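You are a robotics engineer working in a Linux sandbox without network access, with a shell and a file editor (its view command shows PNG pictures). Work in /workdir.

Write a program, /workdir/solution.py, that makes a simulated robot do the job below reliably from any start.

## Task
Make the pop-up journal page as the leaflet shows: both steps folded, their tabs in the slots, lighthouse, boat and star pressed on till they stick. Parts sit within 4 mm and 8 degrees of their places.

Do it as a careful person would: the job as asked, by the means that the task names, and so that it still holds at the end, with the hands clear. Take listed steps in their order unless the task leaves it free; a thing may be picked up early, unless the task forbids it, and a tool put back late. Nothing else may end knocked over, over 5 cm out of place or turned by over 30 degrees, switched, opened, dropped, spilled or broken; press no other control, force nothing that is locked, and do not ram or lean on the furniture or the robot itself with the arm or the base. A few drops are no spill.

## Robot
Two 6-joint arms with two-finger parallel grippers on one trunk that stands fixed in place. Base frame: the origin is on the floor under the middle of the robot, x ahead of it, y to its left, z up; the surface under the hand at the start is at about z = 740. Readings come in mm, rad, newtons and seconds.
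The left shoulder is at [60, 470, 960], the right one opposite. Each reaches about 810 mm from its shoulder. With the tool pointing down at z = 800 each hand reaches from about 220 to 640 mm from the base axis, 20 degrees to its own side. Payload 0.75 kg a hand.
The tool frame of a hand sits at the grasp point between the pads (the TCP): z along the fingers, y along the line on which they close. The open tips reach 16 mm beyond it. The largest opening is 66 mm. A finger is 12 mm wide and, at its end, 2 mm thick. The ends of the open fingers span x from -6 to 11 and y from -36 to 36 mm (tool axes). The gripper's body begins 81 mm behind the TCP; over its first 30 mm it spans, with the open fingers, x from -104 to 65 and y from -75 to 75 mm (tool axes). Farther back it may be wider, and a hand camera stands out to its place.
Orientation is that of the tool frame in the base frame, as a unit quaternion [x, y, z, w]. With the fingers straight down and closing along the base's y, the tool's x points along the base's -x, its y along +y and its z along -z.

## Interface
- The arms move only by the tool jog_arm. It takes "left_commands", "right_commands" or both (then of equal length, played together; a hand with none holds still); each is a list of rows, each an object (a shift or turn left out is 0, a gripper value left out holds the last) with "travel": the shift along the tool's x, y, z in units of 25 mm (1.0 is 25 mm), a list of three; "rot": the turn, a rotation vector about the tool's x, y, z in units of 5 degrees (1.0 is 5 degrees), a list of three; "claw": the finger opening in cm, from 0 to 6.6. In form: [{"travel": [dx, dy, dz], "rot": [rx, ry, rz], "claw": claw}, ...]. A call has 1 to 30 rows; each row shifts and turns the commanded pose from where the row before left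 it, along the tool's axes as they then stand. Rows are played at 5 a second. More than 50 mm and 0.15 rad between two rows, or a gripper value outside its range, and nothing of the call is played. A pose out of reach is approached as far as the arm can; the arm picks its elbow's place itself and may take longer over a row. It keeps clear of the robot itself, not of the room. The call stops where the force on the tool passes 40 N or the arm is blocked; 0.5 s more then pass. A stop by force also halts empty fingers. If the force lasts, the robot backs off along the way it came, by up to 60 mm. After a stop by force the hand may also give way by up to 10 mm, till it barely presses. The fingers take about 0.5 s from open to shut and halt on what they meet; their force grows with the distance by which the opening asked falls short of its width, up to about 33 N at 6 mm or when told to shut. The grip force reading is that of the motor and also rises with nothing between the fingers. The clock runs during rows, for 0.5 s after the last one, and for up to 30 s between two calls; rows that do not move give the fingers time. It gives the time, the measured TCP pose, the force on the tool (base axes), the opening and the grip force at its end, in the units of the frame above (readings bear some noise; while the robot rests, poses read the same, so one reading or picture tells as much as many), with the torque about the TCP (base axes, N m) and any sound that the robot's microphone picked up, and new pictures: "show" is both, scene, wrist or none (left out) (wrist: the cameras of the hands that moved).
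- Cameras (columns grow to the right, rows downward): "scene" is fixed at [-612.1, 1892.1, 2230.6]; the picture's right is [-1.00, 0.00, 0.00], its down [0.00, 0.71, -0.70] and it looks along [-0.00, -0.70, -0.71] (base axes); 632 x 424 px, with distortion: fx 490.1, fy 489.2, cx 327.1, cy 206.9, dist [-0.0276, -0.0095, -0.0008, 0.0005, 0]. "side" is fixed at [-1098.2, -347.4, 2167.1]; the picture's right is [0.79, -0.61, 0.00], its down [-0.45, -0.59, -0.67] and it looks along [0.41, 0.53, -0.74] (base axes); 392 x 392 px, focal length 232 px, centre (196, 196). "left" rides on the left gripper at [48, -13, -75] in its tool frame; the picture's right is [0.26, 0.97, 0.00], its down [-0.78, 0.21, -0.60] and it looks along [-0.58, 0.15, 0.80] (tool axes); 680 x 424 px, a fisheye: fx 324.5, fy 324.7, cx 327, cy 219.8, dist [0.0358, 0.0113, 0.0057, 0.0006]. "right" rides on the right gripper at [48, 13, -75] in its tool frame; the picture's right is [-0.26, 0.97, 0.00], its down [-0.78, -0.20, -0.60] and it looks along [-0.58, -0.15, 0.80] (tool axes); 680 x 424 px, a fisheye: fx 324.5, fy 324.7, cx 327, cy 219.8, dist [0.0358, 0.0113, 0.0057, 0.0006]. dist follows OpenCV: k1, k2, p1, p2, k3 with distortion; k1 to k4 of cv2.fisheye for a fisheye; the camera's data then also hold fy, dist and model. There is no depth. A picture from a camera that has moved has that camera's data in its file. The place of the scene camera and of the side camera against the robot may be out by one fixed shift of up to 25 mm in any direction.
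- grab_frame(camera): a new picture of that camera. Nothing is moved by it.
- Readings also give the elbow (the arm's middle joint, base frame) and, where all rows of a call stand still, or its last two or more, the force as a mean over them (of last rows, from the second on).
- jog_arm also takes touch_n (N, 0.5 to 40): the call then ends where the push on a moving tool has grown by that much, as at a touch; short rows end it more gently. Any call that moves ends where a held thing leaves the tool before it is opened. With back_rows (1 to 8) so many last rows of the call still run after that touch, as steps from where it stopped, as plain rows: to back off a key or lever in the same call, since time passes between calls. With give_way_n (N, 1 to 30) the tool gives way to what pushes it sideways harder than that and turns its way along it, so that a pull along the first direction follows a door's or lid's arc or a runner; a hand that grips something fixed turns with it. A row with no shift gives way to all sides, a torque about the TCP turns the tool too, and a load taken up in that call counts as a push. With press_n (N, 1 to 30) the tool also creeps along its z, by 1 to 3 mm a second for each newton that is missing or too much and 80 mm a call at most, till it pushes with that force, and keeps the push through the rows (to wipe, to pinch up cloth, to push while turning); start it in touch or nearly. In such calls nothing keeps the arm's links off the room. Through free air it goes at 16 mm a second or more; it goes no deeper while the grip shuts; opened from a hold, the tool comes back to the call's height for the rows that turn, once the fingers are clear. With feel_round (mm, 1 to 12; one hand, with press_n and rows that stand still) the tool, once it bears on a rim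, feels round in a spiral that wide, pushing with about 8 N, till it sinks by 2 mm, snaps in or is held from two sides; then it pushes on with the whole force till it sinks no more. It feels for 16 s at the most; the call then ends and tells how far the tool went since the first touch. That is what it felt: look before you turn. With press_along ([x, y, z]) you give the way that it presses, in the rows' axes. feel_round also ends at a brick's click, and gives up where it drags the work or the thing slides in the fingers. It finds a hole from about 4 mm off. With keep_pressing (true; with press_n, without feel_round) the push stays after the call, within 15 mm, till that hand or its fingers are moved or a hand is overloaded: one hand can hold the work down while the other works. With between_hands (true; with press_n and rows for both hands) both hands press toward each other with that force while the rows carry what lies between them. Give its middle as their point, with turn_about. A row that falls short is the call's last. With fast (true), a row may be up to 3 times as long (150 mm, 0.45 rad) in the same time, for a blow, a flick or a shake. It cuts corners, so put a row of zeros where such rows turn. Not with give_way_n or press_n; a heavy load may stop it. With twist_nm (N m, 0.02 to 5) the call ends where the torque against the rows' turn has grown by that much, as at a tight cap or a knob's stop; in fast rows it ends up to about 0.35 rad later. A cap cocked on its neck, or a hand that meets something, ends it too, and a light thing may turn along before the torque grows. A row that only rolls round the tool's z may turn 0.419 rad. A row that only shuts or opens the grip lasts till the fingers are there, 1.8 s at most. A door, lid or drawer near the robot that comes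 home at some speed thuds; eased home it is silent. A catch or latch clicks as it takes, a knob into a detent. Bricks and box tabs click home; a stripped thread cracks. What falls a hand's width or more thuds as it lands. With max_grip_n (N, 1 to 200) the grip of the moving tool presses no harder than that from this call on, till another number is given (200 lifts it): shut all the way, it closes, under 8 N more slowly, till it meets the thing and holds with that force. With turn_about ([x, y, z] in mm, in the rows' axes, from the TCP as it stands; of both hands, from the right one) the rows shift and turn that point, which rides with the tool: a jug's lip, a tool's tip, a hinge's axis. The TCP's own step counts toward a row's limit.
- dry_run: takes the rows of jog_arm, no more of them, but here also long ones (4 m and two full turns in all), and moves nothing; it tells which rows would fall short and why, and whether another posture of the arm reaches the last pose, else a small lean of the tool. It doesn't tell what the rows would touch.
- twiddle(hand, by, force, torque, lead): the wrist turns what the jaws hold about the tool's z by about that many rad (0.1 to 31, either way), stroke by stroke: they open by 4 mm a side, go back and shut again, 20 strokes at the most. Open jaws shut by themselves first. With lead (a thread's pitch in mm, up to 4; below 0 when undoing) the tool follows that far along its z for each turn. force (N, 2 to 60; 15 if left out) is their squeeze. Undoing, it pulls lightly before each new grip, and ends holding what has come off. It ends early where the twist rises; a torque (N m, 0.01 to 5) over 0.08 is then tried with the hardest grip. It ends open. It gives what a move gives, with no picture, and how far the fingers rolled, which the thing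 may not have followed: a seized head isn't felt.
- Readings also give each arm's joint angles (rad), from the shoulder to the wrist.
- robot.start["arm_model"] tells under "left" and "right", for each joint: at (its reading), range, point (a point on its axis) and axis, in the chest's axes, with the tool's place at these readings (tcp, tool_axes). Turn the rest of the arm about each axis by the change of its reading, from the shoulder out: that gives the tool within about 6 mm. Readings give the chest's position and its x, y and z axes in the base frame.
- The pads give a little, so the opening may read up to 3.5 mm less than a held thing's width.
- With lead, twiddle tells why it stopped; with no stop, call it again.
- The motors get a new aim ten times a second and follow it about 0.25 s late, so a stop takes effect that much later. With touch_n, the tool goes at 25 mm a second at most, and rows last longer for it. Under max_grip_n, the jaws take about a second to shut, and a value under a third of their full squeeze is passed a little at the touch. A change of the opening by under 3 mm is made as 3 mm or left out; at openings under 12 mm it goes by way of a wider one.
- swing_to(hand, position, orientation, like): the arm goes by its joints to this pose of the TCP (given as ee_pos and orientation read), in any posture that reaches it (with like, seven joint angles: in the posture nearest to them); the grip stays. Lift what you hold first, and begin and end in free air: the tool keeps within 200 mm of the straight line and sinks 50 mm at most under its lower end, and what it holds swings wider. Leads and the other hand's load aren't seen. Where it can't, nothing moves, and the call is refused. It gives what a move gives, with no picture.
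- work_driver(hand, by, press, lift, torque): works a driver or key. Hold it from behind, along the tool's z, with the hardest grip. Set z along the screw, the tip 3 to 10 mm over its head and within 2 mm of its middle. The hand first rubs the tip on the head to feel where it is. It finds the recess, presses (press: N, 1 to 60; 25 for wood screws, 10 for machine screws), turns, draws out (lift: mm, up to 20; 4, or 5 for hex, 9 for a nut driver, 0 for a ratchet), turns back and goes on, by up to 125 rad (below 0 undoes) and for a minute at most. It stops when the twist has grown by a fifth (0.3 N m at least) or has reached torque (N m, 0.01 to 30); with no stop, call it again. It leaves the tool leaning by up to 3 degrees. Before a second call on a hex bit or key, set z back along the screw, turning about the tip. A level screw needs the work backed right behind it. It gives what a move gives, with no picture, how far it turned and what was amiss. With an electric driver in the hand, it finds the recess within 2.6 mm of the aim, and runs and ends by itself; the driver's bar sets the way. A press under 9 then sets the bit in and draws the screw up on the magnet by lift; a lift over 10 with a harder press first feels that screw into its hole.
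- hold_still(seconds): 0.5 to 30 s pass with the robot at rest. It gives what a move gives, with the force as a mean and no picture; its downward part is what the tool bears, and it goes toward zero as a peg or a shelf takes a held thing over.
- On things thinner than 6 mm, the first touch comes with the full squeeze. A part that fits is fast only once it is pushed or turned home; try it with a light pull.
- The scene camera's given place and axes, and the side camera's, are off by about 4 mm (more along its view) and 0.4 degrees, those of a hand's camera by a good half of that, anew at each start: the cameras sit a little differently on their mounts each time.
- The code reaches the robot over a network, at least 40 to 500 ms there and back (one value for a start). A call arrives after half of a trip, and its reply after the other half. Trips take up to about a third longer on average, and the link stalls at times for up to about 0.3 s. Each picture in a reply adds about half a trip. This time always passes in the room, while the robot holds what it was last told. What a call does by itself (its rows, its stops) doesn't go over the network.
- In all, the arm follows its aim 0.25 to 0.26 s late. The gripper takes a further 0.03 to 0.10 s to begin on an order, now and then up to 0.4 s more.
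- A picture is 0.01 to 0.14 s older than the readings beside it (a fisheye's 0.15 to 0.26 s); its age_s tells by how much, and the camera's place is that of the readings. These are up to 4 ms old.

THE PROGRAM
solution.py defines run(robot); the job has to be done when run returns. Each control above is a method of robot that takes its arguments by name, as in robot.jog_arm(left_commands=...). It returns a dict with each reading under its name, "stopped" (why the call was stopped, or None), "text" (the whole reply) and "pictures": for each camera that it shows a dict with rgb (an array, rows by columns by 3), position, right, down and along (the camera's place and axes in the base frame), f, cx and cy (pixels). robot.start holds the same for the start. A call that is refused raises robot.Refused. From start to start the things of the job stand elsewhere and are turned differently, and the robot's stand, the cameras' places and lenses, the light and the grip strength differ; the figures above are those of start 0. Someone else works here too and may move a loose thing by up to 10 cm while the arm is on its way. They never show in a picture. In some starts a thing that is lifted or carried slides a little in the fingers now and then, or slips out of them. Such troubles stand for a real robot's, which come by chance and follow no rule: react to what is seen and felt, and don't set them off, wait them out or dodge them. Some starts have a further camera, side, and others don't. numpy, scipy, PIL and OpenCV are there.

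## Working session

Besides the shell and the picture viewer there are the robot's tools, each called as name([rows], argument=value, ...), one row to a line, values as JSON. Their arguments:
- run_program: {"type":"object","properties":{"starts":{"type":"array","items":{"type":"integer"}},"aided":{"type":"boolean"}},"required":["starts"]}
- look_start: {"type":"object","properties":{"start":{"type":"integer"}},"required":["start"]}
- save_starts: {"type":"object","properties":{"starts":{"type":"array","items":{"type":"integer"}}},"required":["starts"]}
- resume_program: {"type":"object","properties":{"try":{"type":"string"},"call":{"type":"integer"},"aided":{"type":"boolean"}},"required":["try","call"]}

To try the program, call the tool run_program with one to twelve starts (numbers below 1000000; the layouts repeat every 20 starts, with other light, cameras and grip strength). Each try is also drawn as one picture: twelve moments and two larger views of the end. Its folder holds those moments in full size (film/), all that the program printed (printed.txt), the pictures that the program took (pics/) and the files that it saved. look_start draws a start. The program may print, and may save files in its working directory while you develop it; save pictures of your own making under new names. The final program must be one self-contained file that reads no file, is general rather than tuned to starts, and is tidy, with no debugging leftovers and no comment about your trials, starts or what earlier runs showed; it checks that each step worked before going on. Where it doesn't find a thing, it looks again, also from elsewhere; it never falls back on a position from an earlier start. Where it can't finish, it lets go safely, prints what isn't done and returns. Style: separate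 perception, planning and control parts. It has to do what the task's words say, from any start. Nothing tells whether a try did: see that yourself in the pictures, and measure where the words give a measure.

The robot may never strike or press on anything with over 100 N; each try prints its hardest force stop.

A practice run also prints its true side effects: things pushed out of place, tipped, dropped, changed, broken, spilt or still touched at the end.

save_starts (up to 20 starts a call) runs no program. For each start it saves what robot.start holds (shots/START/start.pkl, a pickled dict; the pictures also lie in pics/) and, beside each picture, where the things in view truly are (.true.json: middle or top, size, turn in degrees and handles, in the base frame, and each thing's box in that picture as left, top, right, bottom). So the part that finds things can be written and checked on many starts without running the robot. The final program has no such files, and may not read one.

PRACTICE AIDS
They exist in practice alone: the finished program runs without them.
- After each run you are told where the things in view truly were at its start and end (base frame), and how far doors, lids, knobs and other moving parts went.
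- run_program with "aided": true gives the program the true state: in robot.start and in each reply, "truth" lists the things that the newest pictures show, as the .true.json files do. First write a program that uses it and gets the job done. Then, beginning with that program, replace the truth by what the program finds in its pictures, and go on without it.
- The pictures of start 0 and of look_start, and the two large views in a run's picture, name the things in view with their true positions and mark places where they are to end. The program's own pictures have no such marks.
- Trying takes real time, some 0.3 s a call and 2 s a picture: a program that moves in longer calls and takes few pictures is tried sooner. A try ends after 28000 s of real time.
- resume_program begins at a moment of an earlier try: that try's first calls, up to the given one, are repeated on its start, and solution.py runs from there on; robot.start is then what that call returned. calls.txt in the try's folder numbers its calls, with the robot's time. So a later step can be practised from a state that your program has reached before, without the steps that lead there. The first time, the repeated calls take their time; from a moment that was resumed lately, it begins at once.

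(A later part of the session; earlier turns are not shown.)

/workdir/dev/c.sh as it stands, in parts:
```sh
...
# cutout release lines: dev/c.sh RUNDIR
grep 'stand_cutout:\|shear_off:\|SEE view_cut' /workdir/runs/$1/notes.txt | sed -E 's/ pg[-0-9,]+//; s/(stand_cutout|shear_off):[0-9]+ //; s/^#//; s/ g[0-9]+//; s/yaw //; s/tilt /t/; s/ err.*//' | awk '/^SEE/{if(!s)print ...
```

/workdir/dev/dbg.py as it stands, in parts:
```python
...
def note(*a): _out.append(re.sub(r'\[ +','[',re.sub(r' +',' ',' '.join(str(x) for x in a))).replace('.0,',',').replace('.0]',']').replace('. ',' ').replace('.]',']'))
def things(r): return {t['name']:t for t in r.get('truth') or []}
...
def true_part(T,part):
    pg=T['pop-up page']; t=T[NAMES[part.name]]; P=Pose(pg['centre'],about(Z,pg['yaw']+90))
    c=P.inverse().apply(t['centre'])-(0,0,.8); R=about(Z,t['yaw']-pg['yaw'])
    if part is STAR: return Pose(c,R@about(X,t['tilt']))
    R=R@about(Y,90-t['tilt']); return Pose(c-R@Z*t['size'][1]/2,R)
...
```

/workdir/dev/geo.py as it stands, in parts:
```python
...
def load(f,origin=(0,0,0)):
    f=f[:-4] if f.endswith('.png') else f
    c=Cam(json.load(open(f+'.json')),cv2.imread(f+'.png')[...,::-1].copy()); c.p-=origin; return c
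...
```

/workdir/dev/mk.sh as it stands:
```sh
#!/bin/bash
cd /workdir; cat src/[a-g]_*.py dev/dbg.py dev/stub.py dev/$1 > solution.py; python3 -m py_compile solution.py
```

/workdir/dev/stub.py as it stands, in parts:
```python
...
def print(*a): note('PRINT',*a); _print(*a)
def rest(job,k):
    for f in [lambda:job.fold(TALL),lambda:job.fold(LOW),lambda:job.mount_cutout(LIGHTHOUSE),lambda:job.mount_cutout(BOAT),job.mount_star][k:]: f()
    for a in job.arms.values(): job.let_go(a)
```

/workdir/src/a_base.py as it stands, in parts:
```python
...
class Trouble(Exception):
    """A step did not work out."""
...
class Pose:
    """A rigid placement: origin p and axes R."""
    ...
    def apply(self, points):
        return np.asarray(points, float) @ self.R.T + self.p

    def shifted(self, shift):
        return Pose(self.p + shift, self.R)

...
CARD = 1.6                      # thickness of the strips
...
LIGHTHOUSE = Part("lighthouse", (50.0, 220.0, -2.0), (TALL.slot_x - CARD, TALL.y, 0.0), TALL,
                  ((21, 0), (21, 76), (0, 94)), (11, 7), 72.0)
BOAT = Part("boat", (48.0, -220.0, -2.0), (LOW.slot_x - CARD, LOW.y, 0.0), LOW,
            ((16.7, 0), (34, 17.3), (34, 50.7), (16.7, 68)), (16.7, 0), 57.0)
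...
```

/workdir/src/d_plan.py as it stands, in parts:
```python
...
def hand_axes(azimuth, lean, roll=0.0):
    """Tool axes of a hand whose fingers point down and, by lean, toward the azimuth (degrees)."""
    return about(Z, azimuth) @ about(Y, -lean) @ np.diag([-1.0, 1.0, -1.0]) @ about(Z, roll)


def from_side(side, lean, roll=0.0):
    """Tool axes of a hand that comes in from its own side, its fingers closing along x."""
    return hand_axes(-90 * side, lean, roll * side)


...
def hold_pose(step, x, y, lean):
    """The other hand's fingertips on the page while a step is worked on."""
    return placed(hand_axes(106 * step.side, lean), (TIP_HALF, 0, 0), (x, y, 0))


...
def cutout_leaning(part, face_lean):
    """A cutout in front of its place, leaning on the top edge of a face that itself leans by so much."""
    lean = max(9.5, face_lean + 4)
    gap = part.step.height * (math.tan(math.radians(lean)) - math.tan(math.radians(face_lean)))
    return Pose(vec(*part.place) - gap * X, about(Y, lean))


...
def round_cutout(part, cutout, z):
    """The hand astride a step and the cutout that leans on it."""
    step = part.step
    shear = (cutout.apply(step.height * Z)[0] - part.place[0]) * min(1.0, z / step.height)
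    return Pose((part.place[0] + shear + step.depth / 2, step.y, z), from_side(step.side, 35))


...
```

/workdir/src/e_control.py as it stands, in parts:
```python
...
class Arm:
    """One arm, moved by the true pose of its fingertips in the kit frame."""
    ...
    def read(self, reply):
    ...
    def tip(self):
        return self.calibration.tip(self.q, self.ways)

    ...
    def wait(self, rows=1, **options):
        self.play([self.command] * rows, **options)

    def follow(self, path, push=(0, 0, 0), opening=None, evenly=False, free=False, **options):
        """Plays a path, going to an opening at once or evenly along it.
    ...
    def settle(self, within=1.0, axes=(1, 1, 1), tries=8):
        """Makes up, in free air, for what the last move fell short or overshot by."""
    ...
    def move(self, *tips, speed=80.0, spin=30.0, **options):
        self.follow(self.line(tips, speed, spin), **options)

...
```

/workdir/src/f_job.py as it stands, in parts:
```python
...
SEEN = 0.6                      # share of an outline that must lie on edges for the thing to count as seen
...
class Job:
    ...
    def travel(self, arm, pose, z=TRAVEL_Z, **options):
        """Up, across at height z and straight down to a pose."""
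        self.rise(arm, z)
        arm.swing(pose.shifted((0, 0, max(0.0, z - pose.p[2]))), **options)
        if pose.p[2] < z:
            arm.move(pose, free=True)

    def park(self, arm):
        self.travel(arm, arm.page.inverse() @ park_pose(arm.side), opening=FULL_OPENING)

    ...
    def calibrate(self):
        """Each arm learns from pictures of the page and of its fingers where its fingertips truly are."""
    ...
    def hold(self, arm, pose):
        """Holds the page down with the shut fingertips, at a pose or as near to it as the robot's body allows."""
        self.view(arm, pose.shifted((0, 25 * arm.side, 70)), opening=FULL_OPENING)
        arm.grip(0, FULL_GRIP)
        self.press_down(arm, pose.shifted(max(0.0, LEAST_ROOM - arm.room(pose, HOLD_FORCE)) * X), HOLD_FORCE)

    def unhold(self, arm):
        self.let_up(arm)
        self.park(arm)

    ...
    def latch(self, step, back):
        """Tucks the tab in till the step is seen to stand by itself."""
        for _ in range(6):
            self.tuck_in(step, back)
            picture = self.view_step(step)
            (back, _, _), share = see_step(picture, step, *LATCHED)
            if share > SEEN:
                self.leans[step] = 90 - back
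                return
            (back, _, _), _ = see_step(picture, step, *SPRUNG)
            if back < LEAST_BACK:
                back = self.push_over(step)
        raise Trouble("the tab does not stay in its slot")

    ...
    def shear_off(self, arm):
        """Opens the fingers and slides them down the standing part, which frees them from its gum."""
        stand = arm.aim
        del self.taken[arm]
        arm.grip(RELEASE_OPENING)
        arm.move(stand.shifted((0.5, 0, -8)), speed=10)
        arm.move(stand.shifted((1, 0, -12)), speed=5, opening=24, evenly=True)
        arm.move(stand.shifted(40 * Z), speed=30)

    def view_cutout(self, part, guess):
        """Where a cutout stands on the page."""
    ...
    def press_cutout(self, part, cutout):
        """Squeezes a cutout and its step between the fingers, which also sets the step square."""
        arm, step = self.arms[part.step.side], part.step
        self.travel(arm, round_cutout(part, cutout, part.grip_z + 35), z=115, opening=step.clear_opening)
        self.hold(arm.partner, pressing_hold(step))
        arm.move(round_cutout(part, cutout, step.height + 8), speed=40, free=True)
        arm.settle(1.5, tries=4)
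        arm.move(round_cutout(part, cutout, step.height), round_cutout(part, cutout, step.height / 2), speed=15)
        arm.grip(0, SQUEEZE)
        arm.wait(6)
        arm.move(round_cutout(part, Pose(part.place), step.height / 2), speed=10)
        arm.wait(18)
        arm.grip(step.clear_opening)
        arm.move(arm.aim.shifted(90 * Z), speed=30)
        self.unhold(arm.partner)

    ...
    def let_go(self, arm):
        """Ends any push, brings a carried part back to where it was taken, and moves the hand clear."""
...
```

```bash
cd /workdir; for r in 060_start12 061_start10 061_start14 061_start17 061_start23 061_start44 061_start67; do echo "$r: $(grep 'SEE latch' runs/$r/notes.txt | sed 's/SEE latch //' | tr '\n' ';') at stand: $(grep 'stand_cutout:295' runs/$r/notes.txt | grep -o '\[[0-9 ]*\]$' | tr '\n' ' ')"; done; sed -n '/checkpoint stand_cutout.boat/,/shear_off:310/p' runs/060_start12/notes.txt | sed -E 's/ pg[-0-9,]+//' | cut -c1-120; python3 - <<'E'
import pickle,numpy as np
P=pickle.load(open('/workdir/runs/062_start19/pics.pkl','rb'))
for e in P:
    T={t['name']:t for t in e['truth']}
    t=T.get('gummed lighthouse cutout'); print(e['n'],e['where'],e['hand'],t and (t['centre'],t['tilt']))
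print(T['gummed boat cutout'])
E
ls -l --time-style=+%H:%M:%S runs/061_start*/notes.txt runs/062*/notes.txt | awk '{print $6,$7}'; ls *.png dev/*.png 2>/dev/null | grep -i leaf; for s in 10 14 17 18 23 26 44 67; do echo $s latch $(grep -c 'SEE latch' runs/061_start$s/notes.txt) bend $(grep -c 'feel_for_end' runs/061_start$s/notes.txt) push $(grep -c 'SEE push_over' runs/061_start$s/notes.txt) stand $(grep -c 'checkpoint stand' runs/061_start$s/notes.txt) press $(grep -c 'checkpoint press_c' runs/061_start$s/notes.txt) lay $(grep -c 'SEE lay_star' runs/061_start$s/notes.txt) fail $(grep -c 'LOOK FAILED' runs/061_start$s/notes.txt) jump $(grep -c 'JUMP' runs/061_start$s/notes.txt); done
```

```text
060_start12: tall [91 87 91] 0.87 true [91 88 92];low [88 90 87] 1.0 true [88 91 88]; at stand: [90 89 92] [88 91 91] 
061_start10: tall [102 77 90] 0.28 true [64 59 52];tall [63 61 52] 0.9 true [64 59 52];tall [88 90 89] 0.87 true [87 91 90];low [86 92 86] 1.0 true [86 93 86]; at stand: [87 91 90] [86 93 89] 
061_start14: tall [91 87 90] 0.87 true [91 88 91];low [87 92 88] 0.96 true [87 92 89]; at stand: [91 88 91] [87 92 89] 
061_start17: tall [90 89 95] 0.8 true [90 89 92];low [81 98 82] 0.88 true [81 99 83]; at stand: [90 89 92] [81 99 82] 
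061_start23: tall [91 87 91] 0.87 true [91 88 92];low [86 92 86] 0.96 true [86 92 87]; at stand: [90 89 92] [86 93 88] 
061_start44: tall [90 88 90] 0.76 true [88 91 88];low [85 94 85] 0.96 true [84 94 86]; at stand: [88 91 88] 
061_start67: tall [88 91 88] 0.76 true [86 93 86];low [84 95 83] 0.96 true [84 96 84]; at stand: [86 93 86] 
checkpoint stand_cutout.boat 265
#266 stand_cutout:292 r [12 -54 59] m [-1.1 0.8 0 ] w 0.9 g26 [7.9 -51.8 3.3] yaw 0.0 tilt 85 [88 91 91]
#267 stand_cutout:295 r [13 -54 55] m [-0.3 0.2 0.8] w 0.9 g26 [7.9 -51.8 0.3] yaw 0.0 tilt 85 [88 91 91]
#268 stand_cutout:297 r [13 -54 55] m [-0.1 0.2 0.8] w 0.9 g26 [7.9 -51.8 0.3] yaw 0.0 tilt 85 [88 91 91]
#269 shear_off:308 r [12 -55 55] m [-0.9 -0.3 0.7] w 8.0 g0 [15.5 -51.7 0.2] yaw 3.0 tilt 91 [88 91 91]
#270 shear_off:309 r [14 -55 46] m [-0.3 -0.4 -0.3] w 8.0 g0 [15.9 -51.7 0.2] yaw 2.0 tilt 90 [88 91 91]
#271 shear_off:310 r [13 -56 42] m [-1.5 -1.6 -1 ] w 23.9 g0 [15.9 -51.7 0.2] yaw 2.0 tilt 90 [88 91 91]
325 view_star:447 left ([386.0, 92.0, 798.0], 91)
348 view_star:447 left ([386.0, 92.0, 798.0], 91)
351 hold:97 right ([386.0, 92.0, 798.0], 91)
374 view_star:447 left ([387.0, 93.0, 798.0], 91)
378 view_cutout:317 left ([388.0, 93.0, 798.0], 91)
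398 view_cutout:317 left ([390.0, 91.0, 798.0], 87)
407 hold:97 left ([390.0, 91.0, 798.0], 87)
414 view_cutout:317 right ([391.0, 90.0, 798.0], 87)
438 view_cutout:317 right ([339.0, 88.0, 753.0], 180)
442 view_cutout:317 right ([339.0, 88.0, 753.0], 180)
{'name': 'gummed boat cutout', 'centre': [341.0, -16.0, 752.0], 'size': [68.0, 68.0, 2.0], 'yaw': -90.0, 'tilt': 180, 'foot_top_z': [751.0, 753.0]}
22:40:39 runs/061_start10/notes.txt
22:36:52 runs/061_start14/notes.txt
22:40:44 runs/061_start17/notes.txt
22:35:33 runs/061_start18/notes.txt
22:40:38 runs/061_start23/notes.txt
22:37:17 runs/061_start26/notes.txt
22:31:20 runs/061_start44/notes.txt
22:30:38 runs/061_start67/notes.txt
23:04:18 runs/062_start19/notes.txt
10 latch 4 bend 8 push 3 stand 2 press 2 lay 1 fail 0 jump 2
14 latch 2 bend 8 push 3 stand 2 press 2 lay 1 fail 0 jump 2
17 latch 2 bend 8 push 3 stand 2 press 3 lay 2 fail 0 jump 1
18 latch 2 bend 8 push 3 stand 2 press 3 lay 0 fail 0 jump 0
23 latch 2 bend 12 push 3 stand 2 press 2 lay 2 fail 1 jump 4
26 latch 2 bend 8 push 3 stand 2 press 2 lay 1 fail 0 jump 2
44 latch 2 bend 8 push 3 stand 1 press 0 lay 0 fail 0 jump 2
67 latch 2 bend 8 push 3 stand 1 press 0 lay 0 fail 0 jump 1
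```

```bash
cd /workdir; for r in 061_start26 060_start16 061_start23 061_start18 061_start14 060_start12; do echo "$r: $(sed -n '/checkpoint stand_cutout.ligh/,/press_cutout:348/p' runs/$r/notes.txt | grep '^#' | sed -n '/shear_off:310/,$p' | sed -E 's/.* \[([-0-9.]+) [-0-9.]+ [-0-9.]+\] yaw [-0-9.]+ tilt ([0-9]+).*/\1\/\2/' | tr '\n' ' ')"; done; echo; grep -n 'JUMP\|LOOK FAILED' runs/061_start{10,14,23,26,44}/notes.txt | cut -c6-100; sed -n '/checkpoint latch.tall/,/checkpoint make_room.tall/p' runs/061_start10/notes.txt | grep 'tuck_in:2\(0[4-9]\|1[01]\)\|SEE' | sed -E 's/ pg[-0-9,]+//' | cut -c1-110
```

```text
061_start26: 21.6/76 19.8/75 19.8/75 19.8/75 19.8/75 19.8/75 19.8/75 19.8/75 19.8/75 19.8/75 19.8/75 19.8/75 19.8/75 19.8/75 19.8/75 19.8/75 19.8/75 20.8/75 32/90 
060_start16: 16.6/76 16.6/76 16.6/76 16.6/76 16.6/76 16.6/76 16.6/76 16.6/76 16.6/76 16.6/76 16.6/76 16.6/76 16.6/76 16.6/76 16.6/76 16.6/76 17.6/76 16.6/76 16.6/76 16.6/76 30.6/92 
061_start23: 17.4/77 17.6/76 17.6/76 17.6/76 17.6/76 17.6/76 17.6/76 17.6/76 17.6/76 17.6/76 17.6/76 17.6/76 17.6/76 17.6/76 17.6/76 17.6/76 16.6/76 16.6/76 16.6/76 17.6/76 17.6/76 30.6/92 
061_start18: 18.2/78 17.4/77 17.4/77 17.4/77 17.4/77 17.4/77 17.4/77 17.4/77 17.4/77 17.4/77 17.4/77 17.4/77 17.4/77 17.4/77 17.4/77 17.4/77 17.4/77 17.4/77 17.4/77 17.4/77 31.6/92 
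061_start14: 17.4/77 17.4/77 17.4/77 17.4/77 17.4/77 17.4/77 17.4/77 17.4/77 17.4/77 17.4/77 17.4/77 17.4/77 17.4/77 17.4/77 17.4/77 17.4/77 17.4/77 17.4/77 17.4/77 30.5/93 
060_start12: 19.2/78 18.4/77 18.4/77 18.4/77 18.4/77 18.4/77 18.4/77 18.4/77 18.4/77 18.4/77 18.4/77 18.4/77 18.4/77 18.4/77 18.4/77 18.4/77 17.4/77 18.4/77 18.4/77 31.6/92 

061_start10/notes.txt:4: look 224 77 JUMP [-5 13.2 3.3] [0.1]
061_start10/notes.txt:19: look 226 73 JUMP [-14 2.2 -3.5] [4.8]
061_start14/notes.txt:4: look 193 57 JUMP [20.3 -22.5 -3.5] [0.1]
061_start14/notes.txt:18: look 210 64 JUMP [-4.9 24.5 5.5] [0.1]
061_start23/notes.txt:4: look 241 85 JUMP [10.3 -17.7 -1.6] [-0.1]
061_start23/notes.txt:18: look 225 70 JUMP [10.4 -12.9 5.3] [-4.2]
061_start23/notes.txt:25: look 257 113 JUMP [-9 -0.7 1.9] [-2.8]
061_start23/notes.txt:166:LOOK FAILED 33 14 JUMP [0 0 0] [0]
061_start26/notes.txt:4: look 127 33 JUMP [-22.5 -23.2 0.2] [-3.6]
061_start26/notes.txt:19: look 147 64 JUMP [-6.6 10.7 -3.7] [1.1]
061_start44/notes.txt:4: look 212 64 JUMP [-1.9 -13.8 -1.7] [-0.1]
061_start44/notes.txt:19: look 230 73 JUMP [1.6 -14.4 0.8] [2.6]
#79 tuck_in:204 l [39 68 17] m [1.2 0.4 -0.7] w 65.9 g0 [93 88 57] tab [1.1 5.6]
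#80 tuck_in:206 l [52 69 29] m [2.1 1 -1.1] w 40.0 g1 [89 81 98] tab [32.1 5 ]
#81 tuck_in:210 l [53 69 20] m [3.7 1.1 1.2] w 39.8 g1 [86 91 91] tab [33.6 -0.1]
#82 tuck_in:210 l [55 67 19] m [4.2 -0.7 0.7] w 40.0 g1 [83 94 89] tab [34.6 0 ]
#83 tuck_in:210 l [55 67 18] m [3.5 -0.9 1.5] w 40.0 g0 [83 94 89] tab [34.6 -0 ]
#84 tuck_in:210 l [55 67 18] m [2.9 -1.2 2 ] w 40.0 g0 [83 94 89] tab [34.6 -0 ]
#85 tuck_in:210 l [55 67 16] m [2 -1.3 1.5] w 40.0 g0 [83 94 89] tab [34.7 -0.1]
#86 tuck_in:210 l [55 67 15] m [1.2 -1.4 1.5] w 40.0 g0 [82 94 89] tab [34.9 -0.1]
#87 tuck_in:210 l [55 66 14] m [0.9 -1.7 1.2] w 40.0 g1 [82 95 89] tab [35.2 -0.1]
#88 tuck_in:210 l [56 66 13] m [0.4 -1.7 1 ] w 40.0 g0 [82 95 89] tab [35.7 -0.1]
#89 tuck_in:210 l [57 66 11] m [0.9 -1.8 0.4] w 40.0 g1 [80 96 89] tab [37 -0.1]
#90 tuck_in:210 l [57 66 11] m [0.5 -1.8 1.1] w 40.0 g0 [80 97 89] tab [37.3 -0.1]
#91 tuck_in:211 l [59 67 10] m [2.2 -1.4 0.4] w 66.1 g0 [79 96 77] tab [25.3 3.1]
SEE latch tall [102 77 90] 0.28 true [64 59 52]
SEE latch tall [63 61 52] 0.9 true [64 59 52]
#101 tuck_in:204 l [38 69 17] m [0.5 1.3 -0.9] w 66.1 g0 [92 83 63] tab [2.6 9 ]
#102 tuck_in:206 l [51 70 28] m [1.4 1.8 -2.1] w 42.1 g2 [87 80 96] tab [29.2 6.7]
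#103 tuck_in:210 l [52 70 20] m [2.6 2.1 0.9] w 40.0 g0 [87 90 91] tab [33.3 -0.1]
#104 tuck_in:210 l [52 70 18] m [1.5 1.7 -0 ] w 40.0 g1 [87 91 90] tab [33 -0.7] click
#105 tuck_in:211 l [54 68 19] m [3.1 0.2 0.6] w 65.9 g0 [87 91 90] tab [33 -0.7]
SEE latch tall [88 90 89] 0.87 true [87 91 90]
```

```bash
cd /workdir; mkdir -p old/src4; cp src/*.py old/src4/; cat dev/ed.py; python3 - <<'E'
exec(open('/workdir/dev/ed.py').read())
import os; os.chdir('/workdir')
def rp(f,a,b):
    s=open(f).read(); assert s.count(a)==1,(f,a,s.count(a)); open(f,'w').write(s.replace(a,b))
rp('src/f_job.py','''        arm.move(stand.shifted(40 * Z), speed=30)
''','''        arm.move(stand.shifted((3, 0, -6)), speed=8, opening=54, evenly=True)
        arm.move(stand.shifted((3, 0, 40)), speed=30)
''')
rp('src/f_job.py','''"""Opens the fingers and slides them down the standing part, which frees them from its gum."""''',
'''"""Slides the opened fingers down a standing part, which frees them from its gum, and lifts them wide of it."""''')
rp('src/d_plan.py','lean = max(9.5, face_lean + 4)','lean = max(8.5, face_lean + 4)')
rp('src/d_plan.py','''    """The hand astride a step and the cutout that leans on it."""
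    step = part.step
    shear = (cutout.apply(step.height * Z)[0] - part.place[0]) * min(1.0, z / step.height)
    return Pose((part.place[0] + shear + step.depth / 2, step.y, z), from_side(step.side, 35))
''','''    """The hand astride a step and the cutout that leans on it, whose nearer side tells where the step's top is."""
    step, half_width = part.step, part.profile[1][0]
    edge = cutout.apply([(0, half_width, step.height), (0, -half_width, step.height)])[:, 0].max()
    shear = max(0.0, edge - part.place[0]) * min(1.0, z / step.height)
    return Pose((part.place[0] + shear + step.depth / 2 + CARD, step.y, z), from_side(step.side, 35))
''')
rp('src/f_job.py','''        arm.settle(1.5, tries=4)
        arm.move(round_cutout(part, cutout, step.height),''','''        arm.settle(1.2, (1, 0.4, 0.3), tries=6)
        arm.move(round_cutout(part, cutout, step.height),''')
rp('src/f_job.py','''            if share > SEEN:
                return cutout
        raise Trouble(f"the {part.name} does not stand at its step")''','''            if share > SEEN and np.linalg.norm(cutout.p - guess.p) < 15:
                return cutout
        raise Trouble(f"the {part.name} does not stand at its step")''')
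E
cat > dev/g2.py <<'E'
def moved(arm,part,p0):
    T=things(arm.reply); return np.linalg.norm(true_part(T,part).apply(part.middle)-p0)
def body(robot):
    job=Job(robot); job.calibrate()
    try: rest(job,0)
    except Trouble as e:
        print('Stopped',e)
        for a in job.arms.values(): job.let_go(a)
        return
    print('The page is done.')
    extra=int(abs(robot.start['left_ee_pos'][0]*10))%2
    for part in (LIGHTHOUSE,BOAT):
        st=part.step; arm=job.arms[st.side]; WATCH[0]=part; s=st.side
        c=job.view_cutout(part,Pose(part.place))
        if extra:
            global SQUEEZE
            SQUEEZE=200; _w=Arm.wait
            Arm.wait=lambda a,rows=1,**o:_w(a,90 if rows==18 else rows,**o)
            job.press_cutout(part,c); Arm.wait=_w
            c=job.view_cutout(part,Pose(part.place))
        hw,top=(21,76) if part is LIGHTHOUSE else (34,50.7)
        z=st.height+6; p0=true_part(things(arm.reply),part).apply(part.middle)
        touch=Pose(c.apply((0,s*(hw+2.3+0.42*(top-z)),z)),hand_axes(0,0))
        job.travel(arm,touch.shifted((0,12*s,25)),z=125,opening=0)
        job.hold(arm.partner,hold_pose(st,part.place[0],-104*s,41))
        arm.move(touch.shifted(6*s*Y),speed=30,free=True); arm.settle()
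        arm.move(touch,speed=8); out=[]
        for f in (0.5,1,1.5,2,3,4,6,9):
            arm.follow([arm.goal]*4,push=-f*s*Y); arm.wait(2)
            d=moved(arm,part,p0); pg=things(arm.reply)['pop-up page']
            out.append('%.1fN:tip%.0f,part%.0f,yaw%d'%(f,(touch.p-arm.tip.p)[1]*s,d,pg['yaw']+90))
            if d>3.5 or (touch.p-arm.tip.p)[1]*s>14: break
        note('STICK',part.name,'extra' if extra else 'plain',*out)
        arm.follow([arm.goal]*3); arm.move(touch.shifted((0,20*s,0)),speed=20); job.park(arm); job.unhold(arm.partner)
E
dev/mk.sh g2.py; grep -h 'left the tool' -r runs/*/printed.txt runs/*/notes.txt | grep -o "stopped [^;']*left the tool" | sed -E 's/[0-9]+/N/' | sort | uniq -c
```

```text
def sub(f,a,b,new):
    f='/workdir/'+f; s=open(f).read(); i=s.index(a); j=s.index(b,i) if b else len(s); open(f,'w').write(s[:i]+new+s[j:])
def rep(f,a,b):
    f='/workdir/'+f; s=open(f).read(); assert s.count(a)==1,(s.count(a),a); open(f,'w').write(s.replace(a,b))
      8 stopped in row N (left hand): the held thing left the tool
```

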